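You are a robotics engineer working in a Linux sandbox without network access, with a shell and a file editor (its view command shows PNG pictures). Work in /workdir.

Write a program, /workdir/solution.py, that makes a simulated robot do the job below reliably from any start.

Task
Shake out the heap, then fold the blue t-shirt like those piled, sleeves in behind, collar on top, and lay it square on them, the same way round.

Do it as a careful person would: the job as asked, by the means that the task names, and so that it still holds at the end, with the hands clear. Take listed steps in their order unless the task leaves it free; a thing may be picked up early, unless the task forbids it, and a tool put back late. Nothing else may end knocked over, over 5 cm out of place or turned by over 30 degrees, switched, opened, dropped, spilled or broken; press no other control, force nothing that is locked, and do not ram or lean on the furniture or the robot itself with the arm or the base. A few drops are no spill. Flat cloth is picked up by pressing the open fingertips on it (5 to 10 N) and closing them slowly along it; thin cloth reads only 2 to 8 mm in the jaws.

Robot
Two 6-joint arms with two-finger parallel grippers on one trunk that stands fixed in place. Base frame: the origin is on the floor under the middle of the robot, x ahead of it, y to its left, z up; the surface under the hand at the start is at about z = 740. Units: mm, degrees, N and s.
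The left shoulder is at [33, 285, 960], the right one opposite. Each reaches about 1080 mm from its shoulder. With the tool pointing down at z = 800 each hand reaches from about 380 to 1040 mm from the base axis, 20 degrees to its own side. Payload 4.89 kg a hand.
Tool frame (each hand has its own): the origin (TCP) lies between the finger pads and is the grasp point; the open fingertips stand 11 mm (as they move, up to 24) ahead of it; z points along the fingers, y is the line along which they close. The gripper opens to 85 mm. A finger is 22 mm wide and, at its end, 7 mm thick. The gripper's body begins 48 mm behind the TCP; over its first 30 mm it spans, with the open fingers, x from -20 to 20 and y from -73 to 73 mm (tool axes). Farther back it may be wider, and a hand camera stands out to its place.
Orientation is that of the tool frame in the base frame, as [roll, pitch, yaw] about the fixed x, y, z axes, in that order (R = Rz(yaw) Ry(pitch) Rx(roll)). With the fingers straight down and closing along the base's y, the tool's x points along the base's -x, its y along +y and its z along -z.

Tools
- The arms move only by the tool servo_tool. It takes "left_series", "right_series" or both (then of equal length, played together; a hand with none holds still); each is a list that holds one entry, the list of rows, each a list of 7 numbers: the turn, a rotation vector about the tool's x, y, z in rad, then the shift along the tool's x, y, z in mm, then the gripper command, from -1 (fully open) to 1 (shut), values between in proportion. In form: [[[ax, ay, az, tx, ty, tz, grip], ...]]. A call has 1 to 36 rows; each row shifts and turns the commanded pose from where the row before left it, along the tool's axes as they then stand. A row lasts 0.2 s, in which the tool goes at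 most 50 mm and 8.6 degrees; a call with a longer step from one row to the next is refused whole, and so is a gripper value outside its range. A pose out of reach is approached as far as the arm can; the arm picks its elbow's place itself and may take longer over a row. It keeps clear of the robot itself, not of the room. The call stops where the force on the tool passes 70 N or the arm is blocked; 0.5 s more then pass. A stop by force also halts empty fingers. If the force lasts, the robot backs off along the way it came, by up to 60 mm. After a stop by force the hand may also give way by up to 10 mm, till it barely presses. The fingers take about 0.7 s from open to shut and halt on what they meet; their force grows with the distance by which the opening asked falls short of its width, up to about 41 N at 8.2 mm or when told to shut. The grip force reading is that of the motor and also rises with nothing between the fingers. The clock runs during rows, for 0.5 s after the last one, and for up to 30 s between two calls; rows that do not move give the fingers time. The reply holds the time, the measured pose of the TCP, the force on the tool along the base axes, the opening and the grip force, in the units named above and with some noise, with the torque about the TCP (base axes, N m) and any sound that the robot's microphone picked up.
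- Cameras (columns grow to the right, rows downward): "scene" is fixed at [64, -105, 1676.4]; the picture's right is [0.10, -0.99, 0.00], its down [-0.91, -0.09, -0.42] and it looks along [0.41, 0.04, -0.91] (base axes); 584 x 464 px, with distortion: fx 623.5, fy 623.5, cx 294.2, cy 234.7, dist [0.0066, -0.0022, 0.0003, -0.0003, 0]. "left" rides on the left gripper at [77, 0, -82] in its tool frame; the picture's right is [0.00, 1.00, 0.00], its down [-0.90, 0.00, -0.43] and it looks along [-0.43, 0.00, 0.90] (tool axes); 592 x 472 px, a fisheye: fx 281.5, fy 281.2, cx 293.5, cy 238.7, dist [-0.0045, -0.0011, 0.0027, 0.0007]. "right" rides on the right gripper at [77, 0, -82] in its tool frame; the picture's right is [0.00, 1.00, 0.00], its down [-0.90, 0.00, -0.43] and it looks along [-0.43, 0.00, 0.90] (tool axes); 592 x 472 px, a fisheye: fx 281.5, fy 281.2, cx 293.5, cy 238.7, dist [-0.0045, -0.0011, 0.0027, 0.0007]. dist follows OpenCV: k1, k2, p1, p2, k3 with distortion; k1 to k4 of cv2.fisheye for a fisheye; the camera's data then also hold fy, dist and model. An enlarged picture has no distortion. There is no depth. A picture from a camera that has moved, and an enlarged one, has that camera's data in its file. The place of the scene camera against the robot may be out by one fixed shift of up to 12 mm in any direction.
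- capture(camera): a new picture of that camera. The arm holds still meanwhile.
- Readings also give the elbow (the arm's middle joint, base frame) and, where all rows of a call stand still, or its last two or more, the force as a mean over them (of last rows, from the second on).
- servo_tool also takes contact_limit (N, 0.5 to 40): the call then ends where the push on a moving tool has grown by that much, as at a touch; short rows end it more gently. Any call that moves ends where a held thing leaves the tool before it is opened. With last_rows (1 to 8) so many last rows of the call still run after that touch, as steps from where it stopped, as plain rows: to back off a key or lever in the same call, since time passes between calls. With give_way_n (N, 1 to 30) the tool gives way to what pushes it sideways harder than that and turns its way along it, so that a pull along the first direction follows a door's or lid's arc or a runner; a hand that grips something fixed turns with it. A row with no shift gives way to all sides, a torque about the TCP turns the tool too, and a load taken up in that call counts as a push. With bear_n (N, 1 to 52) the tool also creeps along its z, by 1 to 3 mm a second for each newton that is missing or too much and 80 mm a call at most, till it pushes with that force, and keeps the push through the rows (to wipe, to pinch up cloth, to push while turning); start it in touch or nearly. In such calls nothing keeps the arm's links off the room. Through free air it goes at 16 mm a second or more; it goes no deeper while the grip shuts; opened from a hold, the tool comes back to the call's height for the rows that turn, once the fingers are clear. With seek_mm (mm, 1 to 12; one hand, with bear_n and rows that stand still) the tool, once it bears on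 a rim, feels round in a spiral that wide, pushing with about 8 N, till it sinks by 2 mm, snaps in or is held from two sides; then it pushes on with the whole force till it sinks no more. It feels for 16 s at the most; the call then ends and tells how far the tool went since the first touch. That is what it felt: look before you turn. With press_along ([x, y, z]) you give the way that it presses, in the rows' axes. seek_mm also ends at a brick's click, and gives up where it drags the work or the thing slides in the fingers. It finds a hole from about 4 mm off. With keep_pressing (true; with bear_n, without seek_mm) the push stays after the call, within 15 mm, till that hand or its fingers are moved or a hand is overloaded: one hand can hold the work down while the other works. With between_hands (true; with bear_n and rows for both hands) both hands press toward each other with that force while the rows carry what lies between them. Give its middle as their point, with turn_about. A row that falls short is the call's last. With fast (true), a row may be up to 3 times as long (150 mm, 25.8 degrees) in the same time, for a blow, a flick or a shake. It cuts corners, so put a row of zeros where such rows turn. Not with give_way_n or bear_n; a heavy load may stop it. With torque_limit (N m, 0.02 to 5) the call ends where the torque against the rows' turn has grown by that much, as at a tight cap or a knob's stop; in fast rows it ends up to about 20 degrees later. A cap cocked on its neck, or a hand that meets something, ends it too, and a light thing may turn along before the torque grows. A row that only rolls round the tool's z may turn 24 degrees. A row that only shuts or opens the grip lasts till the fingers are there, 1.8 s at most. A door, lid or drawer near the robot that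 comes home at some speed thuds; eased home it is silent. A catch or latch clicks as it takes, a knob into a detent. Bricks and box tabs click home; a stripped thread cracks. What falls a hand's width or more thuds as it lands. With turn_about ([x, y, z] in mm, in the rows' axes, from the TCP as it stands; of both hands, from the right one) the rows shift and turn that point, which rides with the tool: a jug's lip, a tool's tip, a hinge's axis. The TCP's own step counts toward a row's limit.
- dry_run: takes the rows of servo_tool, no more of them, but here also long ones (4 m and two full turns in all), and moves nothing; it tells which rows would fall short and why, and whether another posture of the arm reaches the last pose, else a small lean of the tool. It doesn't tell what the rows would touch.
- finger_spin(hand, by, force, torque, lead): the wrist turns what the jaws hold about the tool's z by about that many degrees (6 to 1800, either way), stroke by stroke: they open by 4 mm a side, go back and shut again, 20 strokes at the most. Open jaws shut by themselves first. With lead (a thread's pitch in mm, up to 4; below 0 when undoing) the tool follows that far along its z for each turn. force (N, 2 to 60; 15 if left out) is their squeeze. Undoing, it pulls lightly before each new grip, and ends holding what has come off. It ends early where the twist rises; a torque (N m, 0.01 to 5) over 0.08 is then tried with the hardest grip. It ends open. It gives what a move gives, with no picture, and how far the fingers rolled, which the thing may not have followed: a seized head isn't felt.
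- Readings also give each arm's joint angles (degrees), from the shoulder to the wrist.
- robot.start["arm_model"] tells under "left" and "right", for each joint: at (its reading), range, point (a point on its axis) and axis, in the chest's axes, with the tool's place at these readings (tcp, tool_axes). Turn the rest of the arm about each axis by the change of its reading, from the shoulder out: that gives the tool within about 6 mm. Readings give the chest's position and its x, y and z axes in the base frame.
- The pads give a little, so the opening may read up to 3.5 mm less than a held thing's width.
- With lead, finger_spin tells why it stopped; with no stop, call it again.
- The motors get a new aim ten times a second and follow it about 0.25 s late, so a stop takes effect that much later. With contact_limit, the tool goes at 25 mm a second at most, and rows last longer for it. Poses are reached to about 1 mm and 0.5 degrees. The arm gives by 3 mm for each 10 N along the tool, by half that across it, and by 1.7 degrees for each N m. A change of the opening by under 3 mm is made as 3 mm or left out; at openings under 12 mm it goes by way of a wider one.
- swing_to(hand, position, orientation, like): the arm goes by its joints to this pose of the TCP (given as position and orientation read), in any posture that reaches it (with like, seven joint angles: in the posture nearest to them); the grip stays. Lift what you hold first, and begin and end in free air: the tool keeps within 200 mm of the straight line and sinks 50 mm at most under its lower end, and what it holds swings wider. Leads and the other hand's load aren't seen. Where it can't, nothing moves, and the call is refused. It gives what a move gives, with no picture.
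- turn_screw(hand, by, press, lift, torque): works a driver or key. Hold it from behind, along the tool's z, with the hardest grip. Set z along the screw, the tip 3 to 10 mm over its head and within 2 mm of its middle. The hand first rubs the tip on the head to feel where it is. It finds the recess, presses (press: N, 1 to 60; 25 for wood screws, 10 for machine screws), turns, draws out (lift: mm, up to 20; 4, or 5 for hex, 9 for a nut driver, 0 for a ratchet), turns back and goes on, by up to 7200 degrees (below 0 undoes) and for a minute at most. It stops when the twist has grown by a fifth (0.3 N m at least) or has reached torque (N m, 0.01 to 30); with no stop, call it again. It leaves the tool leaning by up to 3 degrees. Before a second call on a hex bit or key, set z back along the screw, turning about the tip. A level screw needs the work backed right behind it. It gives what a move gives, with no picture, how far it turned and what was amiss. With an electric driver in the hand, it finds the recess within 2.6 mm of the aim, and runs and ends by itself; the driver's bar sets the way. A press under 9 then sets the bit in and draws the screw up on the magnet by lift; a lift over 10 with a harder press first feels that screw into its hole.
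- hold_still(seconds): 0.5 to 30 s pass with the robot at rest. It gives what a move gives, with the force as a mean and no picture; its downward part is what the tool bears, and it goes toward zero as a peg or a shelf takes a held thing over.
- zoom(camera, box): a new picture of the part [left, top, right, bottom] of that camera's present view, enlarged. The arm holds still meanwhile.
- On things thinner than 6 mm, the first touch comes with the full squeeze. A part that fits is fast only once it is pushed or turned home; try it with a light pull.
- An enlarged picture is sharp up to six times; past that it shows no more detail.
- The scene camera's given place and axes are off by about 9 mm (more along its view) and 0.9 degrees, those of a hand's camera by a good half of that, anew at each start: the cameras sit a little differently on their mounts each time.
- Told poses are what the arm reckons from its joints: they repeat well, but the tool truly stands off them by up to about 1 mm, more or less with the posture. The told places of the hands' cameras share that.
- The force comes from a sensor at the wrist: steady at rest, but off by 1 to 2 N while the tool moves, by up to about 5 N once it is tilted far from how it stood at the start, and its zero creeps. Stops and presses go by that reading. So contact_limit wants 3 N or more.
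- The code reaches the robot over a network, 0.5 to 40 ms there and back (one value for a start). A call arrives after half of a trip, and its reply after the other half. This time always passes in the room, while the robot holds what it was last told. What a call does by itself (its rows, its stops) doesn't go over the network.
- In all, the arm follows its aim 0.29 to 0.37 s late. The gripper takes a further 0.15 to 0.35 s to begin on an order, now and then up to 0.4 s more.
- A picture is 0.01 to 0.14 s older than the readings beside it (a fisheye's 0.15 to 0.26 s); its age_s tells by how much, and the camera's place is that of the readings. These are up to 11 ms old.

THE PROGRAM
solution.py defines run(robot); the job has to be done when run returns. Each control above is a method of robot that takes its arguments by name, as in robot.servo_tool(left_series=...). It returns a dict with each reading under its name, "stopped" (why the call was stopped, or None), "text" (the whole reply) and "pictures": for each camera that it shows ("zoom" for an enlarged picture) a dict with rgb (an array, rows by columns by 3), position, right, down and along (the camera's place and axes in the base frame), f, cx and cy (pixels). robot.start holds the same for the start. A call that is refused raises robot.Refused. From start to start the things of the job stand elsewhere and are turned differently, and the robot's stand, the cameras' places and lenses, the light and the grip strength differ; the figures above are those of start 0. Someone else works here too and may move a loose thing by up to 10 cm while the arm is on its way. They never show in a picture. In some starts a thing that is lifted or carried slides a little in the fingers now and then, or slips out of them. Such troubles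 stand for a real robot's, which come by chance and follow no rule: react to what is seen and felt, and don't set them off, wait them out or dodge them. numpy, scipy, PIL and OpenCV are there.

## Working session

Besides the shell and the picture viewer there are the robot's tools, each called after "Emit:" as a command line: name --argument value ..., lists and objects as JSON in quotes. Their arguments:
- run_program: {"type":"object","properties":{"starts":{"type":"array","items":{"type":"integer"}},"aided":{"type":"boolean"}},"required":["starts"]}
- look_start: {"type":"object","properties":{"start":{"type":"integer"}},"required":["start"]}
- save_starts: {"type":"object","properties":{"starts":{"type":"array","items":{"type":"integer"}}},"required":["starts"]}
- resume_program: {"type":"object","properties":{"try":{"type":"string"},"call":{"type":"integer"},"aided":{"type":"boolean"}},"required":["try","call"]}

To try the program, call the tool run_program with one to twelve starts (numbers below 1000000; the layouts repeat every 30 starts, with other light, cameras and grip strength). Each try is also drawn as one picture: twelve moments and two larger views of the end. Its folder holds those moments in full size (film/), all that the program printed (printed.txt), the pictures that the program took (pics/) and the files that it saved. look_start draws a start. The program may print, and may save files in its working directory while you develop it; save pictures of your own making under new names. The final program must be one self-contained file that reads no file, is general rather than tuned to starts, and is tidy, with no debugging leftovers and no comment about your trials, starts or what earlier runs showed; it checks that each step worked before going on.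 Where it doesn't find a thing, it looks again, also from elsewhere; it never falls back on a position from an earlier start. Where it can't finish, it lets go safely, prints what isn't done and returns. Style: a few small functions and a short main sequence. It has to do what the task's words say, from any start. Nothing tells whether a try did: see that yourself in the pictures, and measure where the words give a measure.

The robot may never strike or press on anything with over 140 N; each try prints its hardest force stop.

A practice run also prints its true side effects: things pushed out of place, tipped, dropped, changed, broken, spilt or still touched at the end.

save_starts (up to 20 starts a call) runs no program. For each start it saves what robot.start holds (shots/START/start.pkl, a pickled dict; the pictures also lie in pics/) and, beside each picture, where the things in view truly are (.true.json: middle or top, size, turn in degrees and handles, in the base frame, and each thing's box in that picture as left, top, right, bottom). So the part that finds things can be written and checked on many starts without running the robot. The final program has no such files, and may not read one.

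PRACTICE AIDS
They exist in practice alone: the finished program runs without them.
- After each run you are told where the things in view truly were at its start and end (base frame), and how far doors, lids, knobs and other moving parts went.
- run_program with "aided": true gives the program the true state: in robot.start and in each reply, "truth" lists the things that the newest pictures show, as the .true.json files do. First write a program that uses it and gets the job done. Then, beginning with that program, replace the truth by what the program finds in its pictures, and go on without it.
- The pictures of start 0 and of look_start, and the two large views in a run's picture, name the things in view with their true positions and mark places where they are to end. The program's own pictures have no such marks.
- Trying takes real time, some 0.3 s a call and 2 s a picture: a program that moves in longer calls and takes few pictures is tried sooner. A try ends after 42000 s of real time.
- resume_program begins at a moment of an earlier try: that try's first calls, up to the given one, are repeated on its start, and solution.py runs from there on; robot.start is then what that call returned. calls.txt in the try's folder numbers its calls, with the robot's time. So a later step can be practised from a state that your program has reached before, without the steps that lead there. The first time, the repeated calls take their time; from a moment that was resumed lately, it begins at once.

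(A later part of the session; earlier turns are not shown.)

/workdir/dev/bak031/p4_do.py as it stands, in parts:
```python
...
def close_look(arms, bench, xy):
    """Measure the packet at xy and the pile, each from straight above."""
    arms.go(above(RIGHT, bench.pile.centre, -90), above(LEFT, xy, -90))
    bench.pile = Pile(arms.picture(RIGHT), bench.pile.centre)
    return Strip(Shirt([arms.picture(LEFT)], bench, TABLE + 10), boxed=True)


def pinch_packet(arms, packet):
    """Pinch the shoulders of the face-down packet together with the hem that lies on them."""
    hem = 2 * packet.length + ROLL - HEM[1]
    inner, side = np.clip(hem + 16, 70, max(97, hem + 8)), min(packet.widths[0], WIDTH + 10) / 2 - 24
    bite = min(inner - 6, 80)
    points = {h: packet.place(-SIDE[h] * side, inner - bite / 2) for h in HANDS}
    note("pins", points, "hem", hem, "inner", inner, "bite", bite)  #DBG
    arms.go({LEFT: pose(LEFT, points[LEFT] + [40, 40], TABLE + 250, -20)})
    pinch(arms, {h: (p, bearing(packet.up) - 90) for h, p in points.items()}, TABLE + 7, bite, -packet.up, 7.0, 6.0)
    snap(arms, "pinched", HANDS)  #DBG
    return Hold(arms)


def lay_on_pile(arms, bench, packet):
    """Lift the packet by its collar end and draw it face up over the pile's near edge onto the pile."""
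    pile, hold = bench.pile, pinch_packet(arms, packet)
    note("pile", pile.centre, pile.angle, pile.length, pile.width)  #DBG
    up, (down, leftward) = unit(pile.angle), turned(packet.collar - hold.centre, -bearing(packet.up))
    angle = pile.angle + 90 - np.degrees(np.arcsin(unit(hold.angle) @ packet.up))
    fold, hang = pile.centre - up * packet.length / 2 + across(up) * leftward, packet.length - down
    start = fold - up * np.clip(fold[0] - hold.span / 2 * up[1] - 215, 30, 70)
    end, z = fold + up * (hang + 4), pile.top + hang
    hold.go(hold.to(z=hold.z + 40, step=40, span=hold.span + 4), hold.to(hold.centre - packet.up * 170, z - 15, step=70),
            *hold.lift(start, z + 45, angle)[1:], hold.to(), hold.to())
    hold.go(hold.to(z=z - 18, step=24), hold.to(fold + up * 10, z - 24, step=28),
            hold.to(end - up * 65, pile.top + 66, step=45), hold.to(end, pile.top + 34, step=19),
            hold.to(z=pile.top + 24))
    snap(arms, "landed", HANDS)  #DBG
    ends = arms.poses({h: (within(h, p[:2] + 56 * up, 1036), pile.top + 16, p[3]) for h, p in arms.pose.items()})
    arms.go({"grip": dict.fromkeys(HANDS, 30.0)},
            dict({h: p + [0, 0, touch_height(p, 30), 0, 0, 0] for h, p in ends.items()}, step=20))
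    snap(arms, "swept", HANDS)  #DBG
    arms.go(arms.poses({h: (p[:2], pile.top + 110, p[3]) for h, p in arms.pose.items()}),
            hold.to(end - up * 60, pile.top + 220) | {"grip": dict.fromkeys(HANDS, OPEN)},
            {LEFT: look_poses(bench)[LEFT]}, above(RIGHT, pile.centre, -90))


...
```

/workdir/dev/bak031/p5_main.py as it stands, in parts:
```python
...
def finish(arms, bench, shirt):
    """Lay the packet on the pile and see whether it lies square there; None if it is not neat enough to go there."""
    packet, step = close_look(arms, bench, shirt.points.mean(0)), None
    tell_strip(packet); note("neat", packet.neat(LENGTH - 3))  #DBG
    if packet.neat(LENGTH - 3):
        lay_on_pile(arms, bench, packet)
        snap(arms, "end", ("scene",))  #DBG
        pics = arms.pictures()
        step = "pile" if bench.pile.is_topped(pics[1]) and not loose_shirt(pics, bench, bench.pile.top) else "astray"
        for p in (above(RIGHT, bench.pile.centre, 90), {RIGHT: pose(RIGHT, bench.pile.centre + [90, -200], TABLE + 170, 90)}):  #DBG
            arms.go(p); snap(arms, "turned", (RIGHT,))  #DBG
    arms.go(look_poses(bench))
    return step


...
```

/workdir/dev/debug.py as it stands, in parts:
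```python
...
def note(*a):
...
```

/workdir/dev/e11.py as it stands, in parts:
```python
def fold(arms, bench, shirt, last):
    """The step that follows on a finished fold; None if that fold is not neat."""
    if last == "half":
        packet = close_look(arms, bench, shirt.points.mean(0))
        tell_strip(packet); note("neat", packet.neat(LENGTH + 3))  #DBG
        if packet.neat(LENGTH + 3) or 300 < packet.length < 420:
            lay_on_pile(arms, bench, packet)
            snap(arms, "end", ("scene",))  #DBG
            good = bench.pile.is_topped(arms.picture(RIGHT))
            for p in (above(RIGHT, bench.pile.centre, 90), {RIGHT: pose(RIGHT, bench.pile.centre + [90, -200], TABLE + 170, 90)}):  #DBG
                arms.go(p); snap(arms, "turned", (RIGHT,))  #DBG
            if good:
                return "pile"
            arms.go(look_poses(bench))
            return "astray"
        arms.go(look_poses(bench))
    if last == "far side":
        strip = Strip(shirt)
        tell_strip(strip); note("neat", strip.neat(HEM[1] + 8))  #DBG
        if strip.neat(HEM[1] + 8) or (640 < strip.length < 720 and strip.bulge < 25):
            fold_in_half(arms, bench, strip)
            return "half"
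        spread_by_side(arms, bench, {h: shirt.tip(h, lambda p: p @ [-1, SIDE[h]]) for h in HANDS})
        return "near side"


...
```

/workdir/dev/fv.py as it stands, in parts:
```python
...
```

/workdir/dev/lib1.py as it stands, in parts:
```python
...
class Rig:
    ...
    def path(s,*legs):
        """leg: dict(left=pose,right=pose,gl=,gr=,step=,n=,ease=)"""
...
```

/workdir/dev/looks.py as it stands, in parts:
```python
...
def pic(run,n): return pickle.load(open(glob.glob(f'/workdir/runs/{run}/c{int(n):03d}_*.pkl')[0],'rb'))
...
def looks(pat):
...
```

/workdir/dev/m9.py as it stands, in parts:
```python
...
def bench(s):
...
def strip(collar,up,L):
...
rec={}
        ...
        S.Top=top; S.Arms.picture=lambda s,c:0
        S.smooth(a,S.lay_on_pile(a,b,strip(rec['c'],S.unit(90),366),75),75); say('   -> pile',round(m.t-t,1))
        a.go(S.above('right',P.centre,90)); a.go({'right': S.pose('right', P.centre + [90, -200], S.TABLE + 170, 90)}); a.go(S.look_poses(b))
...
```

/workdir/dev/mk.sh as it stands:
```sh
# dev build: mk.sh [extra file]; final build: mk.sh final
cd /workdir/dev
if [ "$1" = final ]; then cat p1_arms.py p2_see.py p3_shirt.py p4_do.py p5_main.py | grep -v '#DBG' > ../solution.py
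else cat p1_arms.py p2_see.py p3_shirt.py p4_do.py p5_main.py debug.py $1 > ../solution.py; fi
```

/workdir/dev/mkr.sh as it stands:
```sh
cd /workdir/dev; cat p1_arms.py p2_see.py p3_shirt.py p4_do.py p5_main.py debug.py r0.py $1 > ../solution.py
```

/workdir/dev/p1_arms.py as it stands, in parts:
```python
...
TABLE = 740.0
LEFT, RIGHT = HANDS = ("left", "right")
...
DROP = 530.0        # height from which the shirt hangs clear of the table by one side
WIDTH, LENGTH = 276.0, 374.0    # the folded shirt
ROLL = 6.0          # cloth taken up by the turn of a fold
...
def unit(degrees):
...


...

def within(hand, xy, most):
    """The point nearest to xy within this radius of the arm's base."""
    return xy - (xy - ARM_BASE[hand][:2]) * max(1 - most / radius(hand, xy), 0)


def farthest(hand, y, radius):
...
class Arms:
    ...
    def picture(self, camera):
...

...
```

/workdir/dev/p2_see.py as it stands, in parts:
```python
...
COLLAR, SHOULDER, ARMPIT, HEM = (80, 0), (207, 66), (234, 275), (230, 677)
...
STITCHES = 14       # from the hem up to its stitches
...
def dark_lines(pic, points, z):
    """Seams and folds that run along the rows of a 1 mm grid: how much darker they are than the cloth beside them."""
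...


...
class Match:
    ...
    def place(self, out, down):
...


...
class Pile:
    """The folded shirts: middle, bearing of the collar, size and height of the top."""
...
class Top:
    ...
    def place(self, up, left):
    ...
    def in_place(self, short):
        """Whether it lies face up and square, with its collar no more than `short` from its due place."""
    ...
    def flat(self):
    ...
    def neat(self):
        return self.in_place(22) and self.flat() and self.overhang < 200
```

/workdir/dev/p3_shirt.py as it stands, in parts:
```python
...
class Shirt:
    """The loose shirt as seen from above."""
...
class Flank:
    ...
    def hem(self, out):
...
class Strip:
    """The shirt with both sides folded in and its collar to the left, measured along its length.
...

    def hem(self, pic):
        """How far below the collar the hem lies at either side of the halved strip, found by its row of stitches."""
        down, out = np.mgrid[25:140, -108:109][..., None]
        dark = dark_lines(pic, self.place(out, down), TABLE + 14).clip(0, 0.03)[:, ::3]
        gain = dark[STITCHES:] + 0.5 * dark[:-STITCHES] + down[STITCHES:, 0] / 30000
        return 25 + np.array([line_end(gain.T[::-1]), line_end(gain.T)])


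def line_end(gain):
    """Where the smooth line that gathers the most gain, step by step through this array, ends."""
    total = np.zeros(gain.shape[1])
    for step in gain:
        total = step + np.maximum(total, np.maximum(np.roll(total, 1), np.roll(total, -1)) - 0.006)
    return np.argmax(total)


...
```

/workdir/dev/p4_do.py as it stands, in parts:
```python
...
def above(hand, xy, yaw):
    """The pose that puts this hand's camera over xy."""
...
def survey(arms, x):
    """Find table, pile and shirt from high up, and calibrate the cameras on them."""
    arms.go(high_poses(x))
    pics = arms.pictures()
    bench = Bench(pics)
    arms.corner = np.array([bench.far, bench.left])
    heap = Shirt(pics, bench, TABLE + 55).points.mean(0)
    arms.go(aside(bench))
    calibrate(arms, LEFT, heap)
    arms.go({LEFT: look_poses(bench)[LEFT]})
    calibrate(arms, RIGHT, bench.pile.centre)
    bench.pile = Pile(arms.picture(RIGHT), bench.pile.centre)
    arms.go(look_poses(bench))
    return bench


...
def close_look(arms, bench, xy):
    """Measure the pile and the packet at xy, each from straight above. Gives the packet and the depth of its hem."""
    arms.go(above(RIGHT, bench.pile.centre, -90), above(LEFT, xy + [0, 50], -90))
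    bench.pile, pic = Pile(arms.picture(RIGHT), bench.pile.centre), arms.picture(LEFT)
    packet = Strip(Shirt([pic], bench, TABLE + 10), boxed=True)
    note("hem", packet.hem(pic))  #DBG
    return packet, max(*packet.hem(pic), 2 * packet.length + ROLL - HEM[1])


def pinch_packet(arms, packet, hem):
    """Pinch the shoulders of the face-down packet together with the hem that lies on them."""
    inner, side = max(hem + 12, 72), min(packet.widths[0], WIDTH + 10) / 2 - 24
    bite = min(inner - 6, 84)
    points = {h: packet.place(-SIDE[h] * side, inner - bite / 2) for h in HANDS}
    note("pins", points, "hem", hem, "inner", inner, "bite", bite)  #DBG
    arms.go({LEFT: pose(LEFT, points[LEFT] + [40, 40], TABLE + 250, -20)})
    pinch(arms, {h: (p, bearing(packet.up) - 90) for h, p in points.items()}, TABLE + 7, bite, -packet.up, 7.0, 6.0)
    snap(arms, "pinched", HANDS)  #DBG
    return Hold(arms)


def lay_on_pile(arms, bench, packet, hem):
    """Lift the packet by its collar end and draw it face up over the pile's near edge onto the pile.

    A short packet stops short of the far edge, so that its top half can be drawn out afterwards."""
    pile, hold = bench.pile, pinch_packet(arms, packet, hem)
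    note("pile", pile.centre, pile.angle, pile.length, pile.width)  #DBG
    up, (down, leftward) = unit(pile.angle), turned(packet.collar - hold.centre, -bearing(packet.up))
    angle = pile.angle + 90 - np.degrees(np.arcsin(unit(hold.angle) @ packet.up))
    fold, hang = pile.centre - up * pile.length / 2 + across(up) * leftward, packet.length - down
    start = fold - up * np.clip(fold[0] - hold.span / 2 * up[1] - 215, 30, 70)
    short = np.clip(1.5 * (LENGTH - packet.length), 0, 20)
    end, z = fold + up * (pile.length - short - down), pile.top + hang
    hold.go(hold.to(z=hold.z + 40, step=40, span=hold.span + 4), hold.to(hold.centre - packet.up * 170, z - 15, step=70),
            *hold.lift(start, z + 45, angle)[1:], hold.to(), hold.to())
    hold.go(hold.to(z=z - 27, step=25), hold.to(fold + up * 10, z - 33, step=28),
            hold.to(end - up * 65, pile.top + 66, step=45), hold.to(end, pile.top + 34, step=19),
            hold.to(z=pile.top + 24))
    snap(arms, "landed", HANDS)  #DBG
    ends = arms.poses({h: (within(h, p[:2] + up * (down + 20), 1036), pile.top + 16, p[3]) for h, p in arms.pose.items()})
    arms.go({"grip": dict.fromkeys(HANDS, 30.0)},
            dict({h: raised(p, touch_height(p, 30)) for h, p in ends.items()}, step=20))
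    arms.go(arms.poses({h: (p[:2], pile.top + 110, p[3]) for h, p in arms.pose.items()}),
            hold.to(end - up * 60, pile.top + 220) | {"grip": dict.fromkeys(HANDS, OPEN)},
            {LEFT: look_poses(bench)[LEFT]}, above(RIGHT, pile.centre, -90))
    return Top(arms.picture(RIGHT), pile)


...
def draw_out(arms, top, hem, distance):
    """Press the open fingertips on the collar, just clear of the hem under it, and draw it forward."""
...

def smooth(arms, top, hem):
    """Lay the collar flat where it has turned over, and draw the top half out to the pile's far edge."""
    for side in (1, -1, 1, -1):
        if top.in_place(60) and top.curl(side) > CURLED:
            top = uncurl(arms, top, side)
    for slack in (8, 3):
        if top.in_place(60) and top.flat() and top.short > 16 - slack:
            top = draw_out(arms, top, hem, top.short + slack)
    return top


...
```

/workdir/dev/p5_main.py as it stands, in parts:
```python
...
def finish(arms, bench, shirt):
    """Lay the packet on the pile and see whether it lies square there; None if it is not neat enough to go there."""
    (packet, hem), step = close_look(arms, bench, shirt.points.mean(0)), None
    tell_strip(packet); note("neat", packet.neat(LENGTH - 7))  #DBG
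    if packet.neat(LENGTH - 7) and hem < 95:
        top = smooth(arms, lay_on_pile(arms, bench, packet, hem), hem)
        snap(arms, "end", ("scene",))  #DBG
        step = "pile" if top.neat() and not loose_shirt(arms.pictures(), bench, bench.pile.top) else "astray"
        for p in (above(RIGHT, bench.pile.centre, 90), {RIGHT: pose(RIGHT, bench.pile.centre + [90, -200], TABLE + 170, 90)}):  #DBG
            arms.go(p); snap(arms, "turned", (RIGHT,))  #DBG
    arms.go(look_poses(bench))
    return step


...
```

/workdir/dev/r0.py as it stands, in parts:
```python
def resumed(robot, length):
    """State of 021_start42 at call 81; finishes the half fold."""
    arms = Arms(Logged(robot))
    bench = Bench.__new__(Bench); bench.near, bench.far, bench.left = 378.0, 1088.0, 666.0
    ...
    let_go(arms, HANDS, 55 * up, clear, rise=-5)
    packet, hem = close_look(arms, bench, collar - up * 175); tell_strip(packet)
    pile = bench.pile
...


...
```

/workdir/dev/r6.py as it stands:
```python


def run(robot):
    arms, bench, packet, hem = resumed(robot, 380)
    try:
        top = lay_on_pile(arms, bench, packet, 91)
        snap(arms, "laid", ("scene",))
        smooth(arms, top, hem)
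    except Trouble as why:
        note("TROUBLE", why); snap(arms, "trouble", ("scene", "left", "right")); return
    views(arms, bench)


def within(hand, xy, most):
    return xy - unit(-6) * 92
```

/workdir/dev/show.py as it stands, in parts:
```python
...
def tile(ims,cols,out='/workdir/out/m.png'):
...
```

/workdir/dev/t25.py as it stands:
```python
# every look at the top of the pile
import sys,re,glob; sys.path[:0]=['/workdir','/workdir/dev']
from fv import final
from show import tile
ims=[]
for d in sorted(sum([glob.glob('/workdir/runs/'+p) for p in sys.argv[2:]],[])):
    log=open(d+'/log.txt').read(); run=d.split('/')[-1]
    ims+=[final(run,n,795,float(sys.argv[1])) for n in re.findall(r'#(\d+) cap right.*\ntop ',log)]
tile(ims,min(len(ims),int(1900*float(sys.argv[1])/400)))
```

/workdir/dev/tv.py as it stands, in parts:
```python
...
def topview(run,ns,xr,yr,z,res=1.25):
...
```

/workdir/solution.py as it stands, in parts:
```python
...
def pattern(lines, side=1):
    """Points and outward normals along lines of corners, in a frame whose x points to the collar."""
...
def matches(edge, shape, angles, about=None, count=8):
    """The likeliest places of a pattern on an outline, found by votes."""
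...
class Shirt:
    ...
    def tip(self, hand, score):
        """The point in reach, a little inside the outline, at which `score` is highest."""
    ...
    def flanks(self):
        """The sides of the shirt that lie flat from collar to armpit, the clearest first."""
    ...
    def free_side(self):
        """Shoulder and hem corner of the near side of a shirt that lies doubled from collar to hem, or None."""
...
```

```bash
cd /workdir; cut -c1-200 runs/037_start42/log.txt | tail -n +19; python dev/t15.py '037*'; python dev/t25.py 0.7 '037*'
```

```text
#13 rows 17 t=186.9 (+4.1) real 163 |l [ 796 -202  833] F[-0.1 -1.7  1.8] w8.4 |r [ 780 -430  834] F[-0.2  2.   1.3] w8.4 
snap landed
#14 cap left
#15 cap right [[798, -274, 828], [794, -360, 815], [741, -231, 800], [737, -384, 796]] [766.0, -313.0, 818.0] 0.22
#16 rows 3 t=188.6 (+1.7) real 68 |l [ 824 -206  829] F[-0.2 -0.9  0.6] w30.4 |r [ 810 -434  823] F[-0.9  0.7  0.5] w30.4 
#17 rows 23 t=194.0 (+5.4) real 80 |l [ 695  457 1104] F[-0.3 -0.4 -0.3] w85.2 |r [ 715 -389 1124] F[-0.3  0.3  0. ] w85.2 
#18 cap right [[830, -283, 796], [810, -358, 795], [741, -231, 801], [737, -384, 797]] [866.0, -328.0, 789.0] 0.27
top True over 0.0 print [-19.4  -0.3] turn 1.82 short 18.77 curl 0 2
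snap laid
#19 cap scene
#20 rows 8 t=196.4 (+2.4) real 15 |r [ 820 -320  822] F[-1.   1.1 -0.3] w85.2 
#21 rows 3 t=197.6 (+1.2) real 30 |r [ 821 -319  807] F[-1.7 -0.5  5. ] w85.6 
press right 779.2 5.3
stroke [ 820.2 -319.   781.    -4.1    0.     0. ] rise 2.23
#22 rows 5 t=199.2 (+1.6) real 61 |r [ 847 -320  803] F[-1.2  0.7  3.5] w85.6 
snap stroked
#23 cap right [[832, -283, 792], [811, -358, 794], [744, -230, 800], [738, -384, 797]] [880.0, -329.0, 789.0] 0.28
#24 rows 7 t=201.2 (+2.0) real 34 |r [ 715 -388 1122] F[-0.1  1.1 -0.2] w85.2 
#25 cap right [[831, -283, 796], [811, -358, 795], [743, -231, 801], [738, -384, 797]] [880.0, -329.0, 789.0] 0.28
top True over 0.0 print [-4.3 -7.1] turn 0.2 short 3.62 curl 1 0
snap end
#26 cap scene
#27 cap right [[831, -283, 796], [811, -358, 795], [743, -231, 801], [738, -384, 797]] [880.0, -329.0, 789.0] 0.28
#28 rows 10 t=204.0 (+2.8) real 6 |r [ 715 -234 1125] F[ 0.5  0.6 -0.7] w85.2 
snap turned
#29 cap right [[831, -283, 796], [811, -358, 795], [743, -231, 801], [738, -384, 797]] [880.0, -329.0, 789.0] 0.28
#30 rows 4 t=205.6 (+1.6) real 3 |r [ 805 -513  931] F[-0.3  0.5 -0.8] w85.2 
snap turned
#31 cap right [[831, -283, 796], [811, -358, 795], [743, -231, 801], [738, -384, 797]] [880.0, -329.0, 789.0] 0.28
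037_start42 L ['376.68'] [('91', '103')] c [-25, 2] corners [[-174, -137], [150, -114], [147, 131], [-184, 134]] neck [162, 0] 789.0 top 822.0 open 0.28
```

View /workdir/out/m.png

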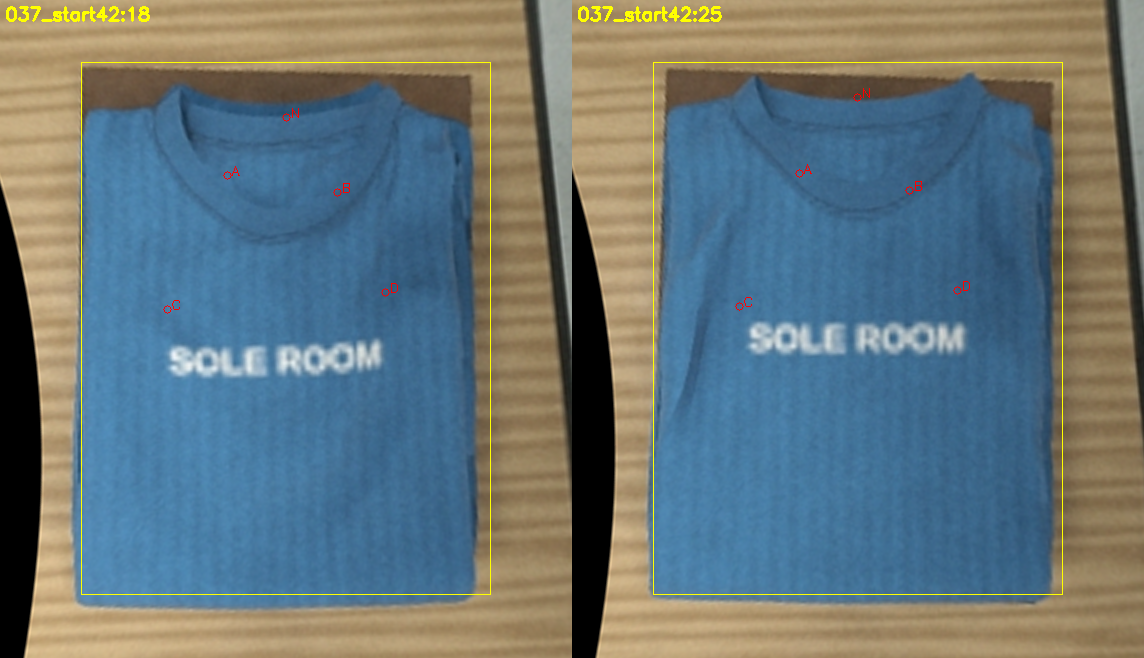

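```bash
cd /workdir/dev; python - <<'E'
def sub(f,a,b):
    s=open(f).read(); assert s.count(a)==1,(f,a,s.count(a)); open(f,'w').write(s.replace(a,b))
sub('p1_arms.py','276.0, 374.0','276.0, 376.0')
s=open('p3_shirt.py').read()
a=s.index('    def hem(self, pic):'); b=s.index('def line_end')
s=s[:a]+'''
class Packet(Strip):
    """The strip folded in half. `hem` is how far below the collar its hem lies, found by the row of stitches."""

    def __init__(self, pic, bench):
        super().__init__(Shirt([pic], bench, TABLE + 10), boxed=True)
        down, out = np.mgrid[25:140, -108:109][..., None]
        dark = dark_lines(pic, self.place(out, down), TABLE + 14).clip(0, 0.03)[:, ::3]
        gain = dark[STITCHES:] + 0.5 * dark[:-STITCHES] + down[STITCHES:, 0] / 30000
        note("hem", 25 + line_end(gain.T[::-1]), 25 + line_end(gain.T))  #DBG
        self.hem = max(25 + line_end(gain.T[::-1]), 25 + line_end(gain.T), 2 * self.length + ROLL - HEM[1])


'''+s[b:]
open('p3_shirt.py','w').write(s)
sub('p4_do.py','''each from straight above. Gives the packet and the depth of its hem."""''','''each from straight above."""''')
sub('p4_do.py','''    bench.pile, pic = Pile(arms.picture(RIGHT), bench.pile.centre), arms.picture(LEFT)
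    packet = Strip(Shirt([pic], bench, TABLE + 10), boxed=True)
    note("hem", packet.hem(pic))  #DBG
    return packet, max(*packet.hem(pic), 2 * packet.length + ROLL - HEM[1])
''','''    bench.pile = Pile(arms.picture(RIGHT), bench.pile.centre)
    return Packet(arms.picture(LEFT), bench)
''')
sub('p4_do.py','def pinch_packet(arms, packet, hem):','def pinch_packet(arms, packet):')
sub('p4_do.py','max(hem + 12, 72),','np.clip(packet.hem + 12, 72, 104),')
sub('p4_do.py','"hem", hem,','"hem", packet.hem,')
sub('p4_do.py','def lay_on_pile(arms, bench, packet, hem):','def lay_on_pile(arms, bench, packet):')
sub('p4_do.py','pinch_packet(arms, packet, hem)','pinch_packet(arms, packet)')
sub('p4_do.py','np.clip(1.5 * (LENGTH - packet.length), 0, 20)','np.clip(1.5 * (LENGTH - packet.length), 0, 24) - 10')
sub('p4_do.py','def smooth(arms, top, hem):','def smooth(arms, top, packet):')
sub('p4_do.py','''    for slack in (8, 3):
        if top.in_place(60) and top.flat() and top.short > 16 - slack:
            top = draw_out(arms, top, hem, top.short + slack)
''','''    for allowed in (10 - np.clip(LENGTH - 6 - packet.length, 0, 14), 17):
        if top.in_place(60) and top.flat() and top.short > allowed:
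            top = draw_out(arms, top, packet.hem, min(top.short - allowed + 16, 24))
''')
sub('p2_see.py','self.in_place(22)','self.in_place(21)')
sub('p5_main.py','(packet, hem), step =','packet, step =')
sub('p5_main.py','and hem < 95:','and packet.hem < 103:')
sub('p5_main.py','lay_on_pile(arms, bench, packet, hem), hem)','lay_on_pile(arms, bench, packet), packet)')
sub('m9.py',"S.smooth(a,S.lay_on_pile(a,b,strip(rec['c'],S.unit(90),366),75),75)","pk=strip(rec['c'],S.unit(90),370); pk.hem=78; S.smooth(a,S.lay_on_pile(a,b,pk),pk)")
sub('r0.py','packet, hem = close','packet = close'); sub('r0.py','packet, hem\n','packet\n')
s=open('r5.py').read().replace(', hem','').replace('smooth(arms, top)','smooth(arms, top, packet)'); open('r5.py','w').write(s)
s=s.replace('370','378').replace('    try:','    packet.hem = 88\n    try:')+'''

def within(hand, xy, most):
    return xy - unit(-6) * 122
'''
open('r6.py','w').write(s)
E
cd ..; sh dev/mkr.sh r6.py; python -c "import solution"; cat dev/r6.py
```

```text
def run(robot):
    arms, bench, packet = resumed(robot, 378)
    packet.hem = 88
    try:
        top = lay_on_pile(arms, bench, packet)
        snap(arms, "laid", ("scene",))
        smooth(arms, top, packet)
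    except Trouble as why:
        note("TROUBLE", why); snap(arms, "trouble", ("scene", "left", "right")); return
    views(arms, bench)


def within(hand, xy, most):
    return xy - unit(-6) * 122
```

Emit:
resume_program --try "021_start42" --call 81 --aided true

```text
start 42: the program ran to its end; ended at 207 s after 31 calls; force stops 0; side effects: none; picture: runs/038_start42/film.png
truly, at the start (base frame, mm): blue works t-shirt middle [628.0, 112.0, 786.0], its own corners (two of the hem, then the upper outer ends) [[734.0, 109.0, 742.0], [698.0, 114.0, 741.0], [703.0, 185.0, 770.0], [707.0, 171.0, 744.0]], the middle of its top edge [565.0, 110.0, 819.0], 13% lying open; folded blue t-shirt middle [719.0, -312.0, 777.0], turned -96.0 degrees; folded blue t-shirt middle [735.0, -315.0, 757.0], turned -98.0 degrees; shirt board middle [715.0, -307.0, 744.0], turned -97.0 degrees
truly, at the end (base frame, mm): blue works t-shirt middle [701.0, -309.0, 798.0], its own corners (two of the hem, then the upper outer ends) [[846.0, -290.0, 796.0], [818.0, -364.0, 795.0], [758.0, -235.0, 802.0], [741.0, -388.0, 797.0]], the middle of its top edge [882.0, -327.0, 789.0], 28% lying open; folded blue t-shirt middle [719.0, -312.0, 777.0], turned -96.0 degrees; folded blue t-shirt middle [735.0, -315.0, 757.0], turned -98.0 degrees; shirt board middle [715.0, -308.0, 744.0], turned -97.0 degrees
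```

```bash
cd /workdir; cut -c1-200 runs/038_start42/log.txt | tail -n +6 | grep -v "cap left"; python dev/t15.py '038*'; python dev/t25.py 0.7 '038*'
```

```text
hem 77 73
strip [532.7 324. ] 90.0 len 373.75 w [269.  279.1] bulge 10.62 skew 1.39 letters 0
pins {'left': array([643.2, 266. ]), 'right': array([422.2, 266. ])} hem 88 inner 100 bite 84
#6 rows 4 t=170.3 (+2.0) real 3 |l [ 683  306 1013] F[-0.4 -0.4  0.3] w30.4 
#7 rows 12 t=173.3 (+3.0) real 7 |l [646 266 785] F[-0.5  0.3  0. ] w84.4 |r [419 266 784] F[ 0.2  1.5 -0.5] w84.4 
#8 rows 3 t=175.1 (+1.8) real 53 |l [645 268 756] F[-1.1 -0.7  6. ] w85.2 |r [422 269 756] F[0.8 1.6 3.2] w84.8 
press left 729.8 6.0 right 729.8 3.7
#9 rows 16 t=179.6 (+4.5) real 216 |l [645 229 771] F[-0.4  1.6 10.2] w8.8 |r [422 230 772] F[ 3.9  3.9 12. ] w9.2 
snap pinched
#11 cap right [[570, 233, 764], [486, 228, 762], [614, 188, 745], [456, 182, 750]] [531.0, 253.0, 751.0] 0.23
pile [ 716.6 -311.8] -5.95 357.92 281.23
#12 rows 14 t=183.2 (+3.6) real 159 |l [ 476 -175 1122] F[ 0.2 -0.8 -0.5] w8.0 |r [ 462 -398 1126] F[-0.5  1.8 -1.7] w8.4 
#13 rows 17 t=187.2 (+4.0) real 182 |l [ 806 -203  832] F[-0.3 -1.6  1.9] w8.0 |r [ 792 -430  833] F[-0.2  2.2  2.6] w8.4 
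snap landed
#15 cap right [[808, -282, 832], [807, -364, 810], [757, -236, 800], [741, -388, 797]] [779.0, -321.0, 816.0] 0.23
#16 rows 2 t=189.5 (+2.3) real 116 |l [ 803 -204  827] F[ 0.6 -0.5  0.4] w30.0 |r [ 789 -431  822] F[0.3 1.4 0.7] w29.6 
#17 rows 23 t=194.9 (+5.4) real 82 |l [ 692  455 1106] F[-0.3  0.1 -0.4] w85.2 |r [ 716 -388 1124] F[-0.4  1.2 -0.5] w85.2 
#18 cap right [[844, -290, 797], [817, -364, 795], [756, -235, 800], [740, -388, 798]] [879.0, -327.0, 789.0] 0.27
top True over 0.0 print [-10.4  -6.8] turn 1.27 short 10.31 curl 0 3
snap laid
#19 cap scene
#20 rows 8 t=198.2 (+3.3) real 19 |r [ 830 -327  824] F[-0.3  1.  -0.6] w85.2 
#21 rows 3 t=199.4 (+1.2) real 35 |r [ 829 -328  806] F[-0.9  2.   5.4] w85.6 
press right 779.2 6.0
stroke [ 829.2 -327.6  781.    -4.7    0.     0. ] rise 1.75
#22 rows 4 t=200.8 (+1.4) real 57 |r [ 845 -329  805] F[-3.9  1.2  7. ] w86.0 
snap stroked
#23 cap right [[847, -290, 791], [818, -364, 792], [758, -235, 802], [741, -389, 797]] [883.0, -328.0, 789.0] 0.28
#24 rows 7 t=202.8 (+2.0) real 38 |r [ 716 -388 1121] F[ 0.1  1.3 -1.1] w85.2 
#25 cap right [[846, -290, 796], [818, -364, 795], [758, -235, 802], [741, -388, 797]] [882.0, -327.0, 789.0] 0.28
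top True over 0.0 print [-4.4 -6.7] turn 0.61 short 4.31 curl 0 0
snap end
#26 cap scene
#27 cap right [[846, -290, 796], [818, -364, 795], [758, -235, 802], [741, -388, 797]] [882.0, -327.0, 789.0] 0.28
#28 rows 10 t=205.6 (+2.8) real 6 |r [ 717 -234 1124] F[-0.9  0.9 -0.3] w85.2 
snap turned
#29 cap right [[846, -290, 796], [818, -364, 795], [758, -235, 802], [741, -388, 797]] [882.0, -327.0, 789.0] 0.28
#30 rows 4 t=207.0 (+1.4) real 4 |r [ 806 -512  936] F[-0.3  1.9 -0.3] w85.2 
snap turned
#31 cap right [[846, -290, 796], [818, -364, 795], [758, -235, 802], [741, -388, 797]] [882.0, -327.0, 789.0] 0.28
038_start42 L ['373.75'] [('88', '100')] c [-18, 1] corners [[-171, -138], [151, -119], [152, 127], [-176, 134]] neck [164, 2] 789.0 top 823.0 open 0.28
```

View /workdir/out/m.png

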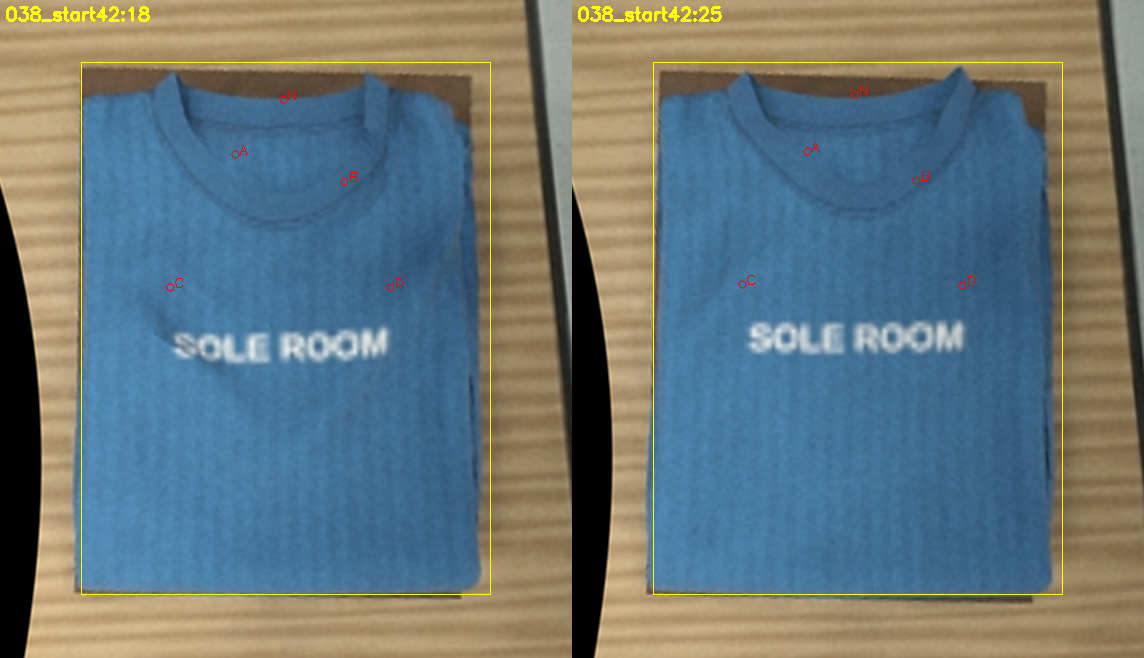

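```bash
cd /workdir/dev; python - <<'E'
def sub(f,a,b):
    s=open(f).read(); assert s.count(a)==1,(f,a,s.count(a)); open(f,'w').write(s.replace(a,b))
sub('p4_do.py','''    for allowed in (10 - np.clip(LENGTH - 6 - packet.length, 0, 14), 17):
        if top.in_place(60) and top.flat() and top.short > allowed:
            top = draw_out(arms, top, packet.hem, min(top.short - allowed + 16, 24))
''','''    for allowed, more in ((-6, np.clip(LENGTH - packet.length, 5, 16)), (17, 0)):
        if top.in_place(60) and top.flat() and top.short > allowed:
            top = draw_out(arms, top, packet.hem, np.clip(top.short + more, 10, 22))
''')
E
cd ..; sh dev/mk.sh; cat dev/looks.py; cat > dev/t26.py <<'E'
# sleeve fits on looks after "ends"
import sys,os,re; sys.path[:0]=['/workdir','/workdir/dev']; os.chdir('/tmp')
import solution as S, numpy as np, looks as L, cv2
from show import tile,label
from tv import topview
S.note=lambda *a:0
ims=[]
for pat in sys.argv[1:]:
  for run,n,last in L.looks(pat):
    if last!='ends': continue
    b=L.bench(run); sh=S.Shirt([L.pic(run,n)['pic'],L.pic(run,n+1)['pic']],b)
    fl=sh.flanks(); shapes=[S.pattern([[(150,36)]+s[0]]) for s in S.SLEEVES]
    fits=[m for s in shapes for m in S.matches(sh.edge,s,range(90,150,6),count=4)]; m=min(fits,key=lambda m:m.misfit)
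    due,top=m.place(*S.HEM),m.place(205,80)
    c=sh.tip('right',lambda p:p@S.unit(m.angle+150)-1e4*(np.linalg.norm(p-due,axis=1)>240))
    old=sh.free_side()
    print(run,n,'flank',round(fl[0].score,2),fl[0].side,round(fl[0].match.angle),'old',old is not None,'| share',round(m.share,2),round(m.misfit,1),round(m.angle),'dist',round(np.linalg.norm(c-m.place(355,195))),'due',round(np.linalg.norm(c-due)),sh.area)
    if fl[0].score<=0.69:
        x1,y1=int(b.far)+20,int(b.left)+20; im=topview(run,[n,n+1],(x1-720,x1),(y1-900,y1),745,2.4)
        for p,col in((top,(0,255,255)),(c,(0,255,0)),(m.origin,(255,255,255))): cv2.circle(im,(int((y1-p[1])/2.4),int((x1-p[0])/2.4)),5,col,2)
        cv2.putText(im,f'{run[:3]}_{run[9:]} {m.share:.2f} {old is not None}',(50,20),0,0.55,(0,0,255),2); ims.append(im)
tile(ims,5)
E
python dev/t26.py '019*' '020*' '021*' '025*' '030*' '031*'
```

```text
# all saved looks (left+right picture pairs from the look poses) with bench and truth
import sys,re,glob,pickle; sys.path[:0]=['/workdir','/workdir/dev']
import solution as S, numpy as np
def pic(run,n): return pickle.load(open(glob.glob(f'/workdir/runs/{run}/c{int(n):03d}_*.pkl')[0],'rb'))
_b={}
def bench(run):
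    if run not in _b:
        try: _b[run]=S.Bench([pic(run,2)['pic'],pic(run,3)['pic']])
        except Exception: _b[run]=pickle.load(open(f'/workdir/dev/cache/bench{int(run.split("start")[1])%30}.pkl','rb'))
    return _b[run]
def looks(pat):
    for d in sorted(glob.glob(f'/workdir/runs/{pat}')):
        run=d.split('/')[-1]; L=open(d+'/log.txt').read().split('\n')
        for i,l in enumerate(L):
            m=re.match(r'#(\d+) cap left',l)
            if m and 'cap right' in L[i+1] and L[i+2].startswith('==='):
                t=re.findall(r"'(\w+)'",L[i+2]); yield run,int(m[1]),t[-1] if t else 'start'
def shirt(run,n):
    a,b=pic(run,n),pic(run,n+1)
    return S.Shirt([a['pic'],b['pic']],bench(run)),b['truth'] or a['truth']
021_start31 42 flank 0.88 1 130 old False | share 0.88 3.2 126 dist 510 due 92 219812.0
021_start33 43 flank 0.8 1 134 old False | share 0.82 4.0 134 dist 501 due 87 204472.0
021_start34 43 flank 0.8 1 130 old False | share 0.72 5.4 125 dist 513 due 117 212364.0
021_start42 40 flank 0.94 1 137 old False | share 0.82 3.9 136 dist 505 due 68 233724.0
021_start49 43 flank 0.77 1 135 old False | share 0.82 4.4 135 dist 509 due 88 209932.0
021_start56 43 flank 0.95 1 137 old False | share 0.82 4.3 134 dist 511 due 80 233984.0
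030_start61 43 flank 0.77 1 129 old False | share 0.82 4.1 128 dist 525 due 99 226780.0
030_start69 42 flank 0.7 1 134 old False | share 0.82 4.4 132 dist 516 due 95 210880.0
030_start74 41 flank 0.45 1 141 old False | share 0.82 4.4 124 dist 442 due 75 200820.0
030_start74 53 flank 0.85 1 127 old False | share 0.86 4.3 116 dist 497 due 118 230004.0
030_start84 41 flank 0.52 1 121 old False | share 0.82 4.1 120 dist 510 due 125 188988.0
030_start84 52 flank 0.91 1 138 old False | share 1.0 3.1 134 dist 518 due 146 212080.0
030_start84 64 flank 0.12 1 55 old False | share 0.65 6.2 102 dist 513 due 173 130360.0
030_start84 86 flank 0.14 1 110 old False | share 0.68 5.7 101 dist 531 due 163 136784.0
030_start84 99 flank -0.26 1 75 old False | share 0.75 4.8 119 dist 297 due 229 112520.0
030_start84 111 flank 0.2 1 57 old False | share 0.72 5.1 111 dist 476 due 94 131708.0
030_start86 42 flank 0.54 1 62 old False | share 0.8 4.0 119 dist 475 due 51 191392.0
030_start86 53 flank 0.89 1 138 old False | share 0.88 3.8 135 dist 501 due 73 228052.0
030_start88 42 flank 0.91 1 137 old False | share 0.85 4.2 135 dist 491 due 88 212060.0
030_start88 51 flank 0.78 1 137 old False | share 0.82 4.5 130 dist 471 due 113 209200.0
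030_start88 112 flank 0.4 -1 265 old False | share 0.73 5.1 104 dist 535 due 164 193488.0
030_start88 121 flank 0.43 -1 86 old False | share 0.68 5.4 104 dist 530 due 160 195220.0
030_start88 133 flank 0.83 1 136 old False | share 0.9 3.6 132 dist 481 due 111 217848.0
031_start114 42 flank 0.53 -1 88 old True | share 0.82 4.3 130 dist 390 due 202 190652.0
031_start118 40 flank 0.53 1 107 old False | share 0.84 4.8 96 dist 565 due 232 176236.0
031_start118 50 flank 0.36 1 100 old True | share 0.82 4.6 105 dist 497 due 140 155740.0
031_start62 40 flank 0.89 1 133 old False | share 0.86 4.7 119 dist 562 due 184 230196.0
031_start67 41 flank 0.46 1 65 old False | share 0.78 4.9 109 dist 542 due 163 202480.0
031_start67 52 flank 0.29 1 139 old False | share 0.84 4.6 99 dist 546 due 224 153948.0
031_start67 73 flank 0.58 1 65 old True | share 0.78 5.6 112 dist 513 due 123 197480.0
031_start67 86 flank 0.06 1 141 old False | share 0.75 4.6 107 dist 496 due 104 140240.0
031_start67 106 flank 0.77 1 134 old False | share 0.81 5.6 124 dist 532 due 137 201948.0
031_start67 114 flank 0.59 1 133 old False | share 0.78 5.1 128 dist 481 due 71 204228.0
031_start70 44 flank 0.75 1 128 old False | share 0.82 4.0 123 dist 525 due 133 212316.0
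031_start80 40 flank 0.96 1 138 old False | share 0.86 4.6 124 dist 559 due 179 227072.0
```

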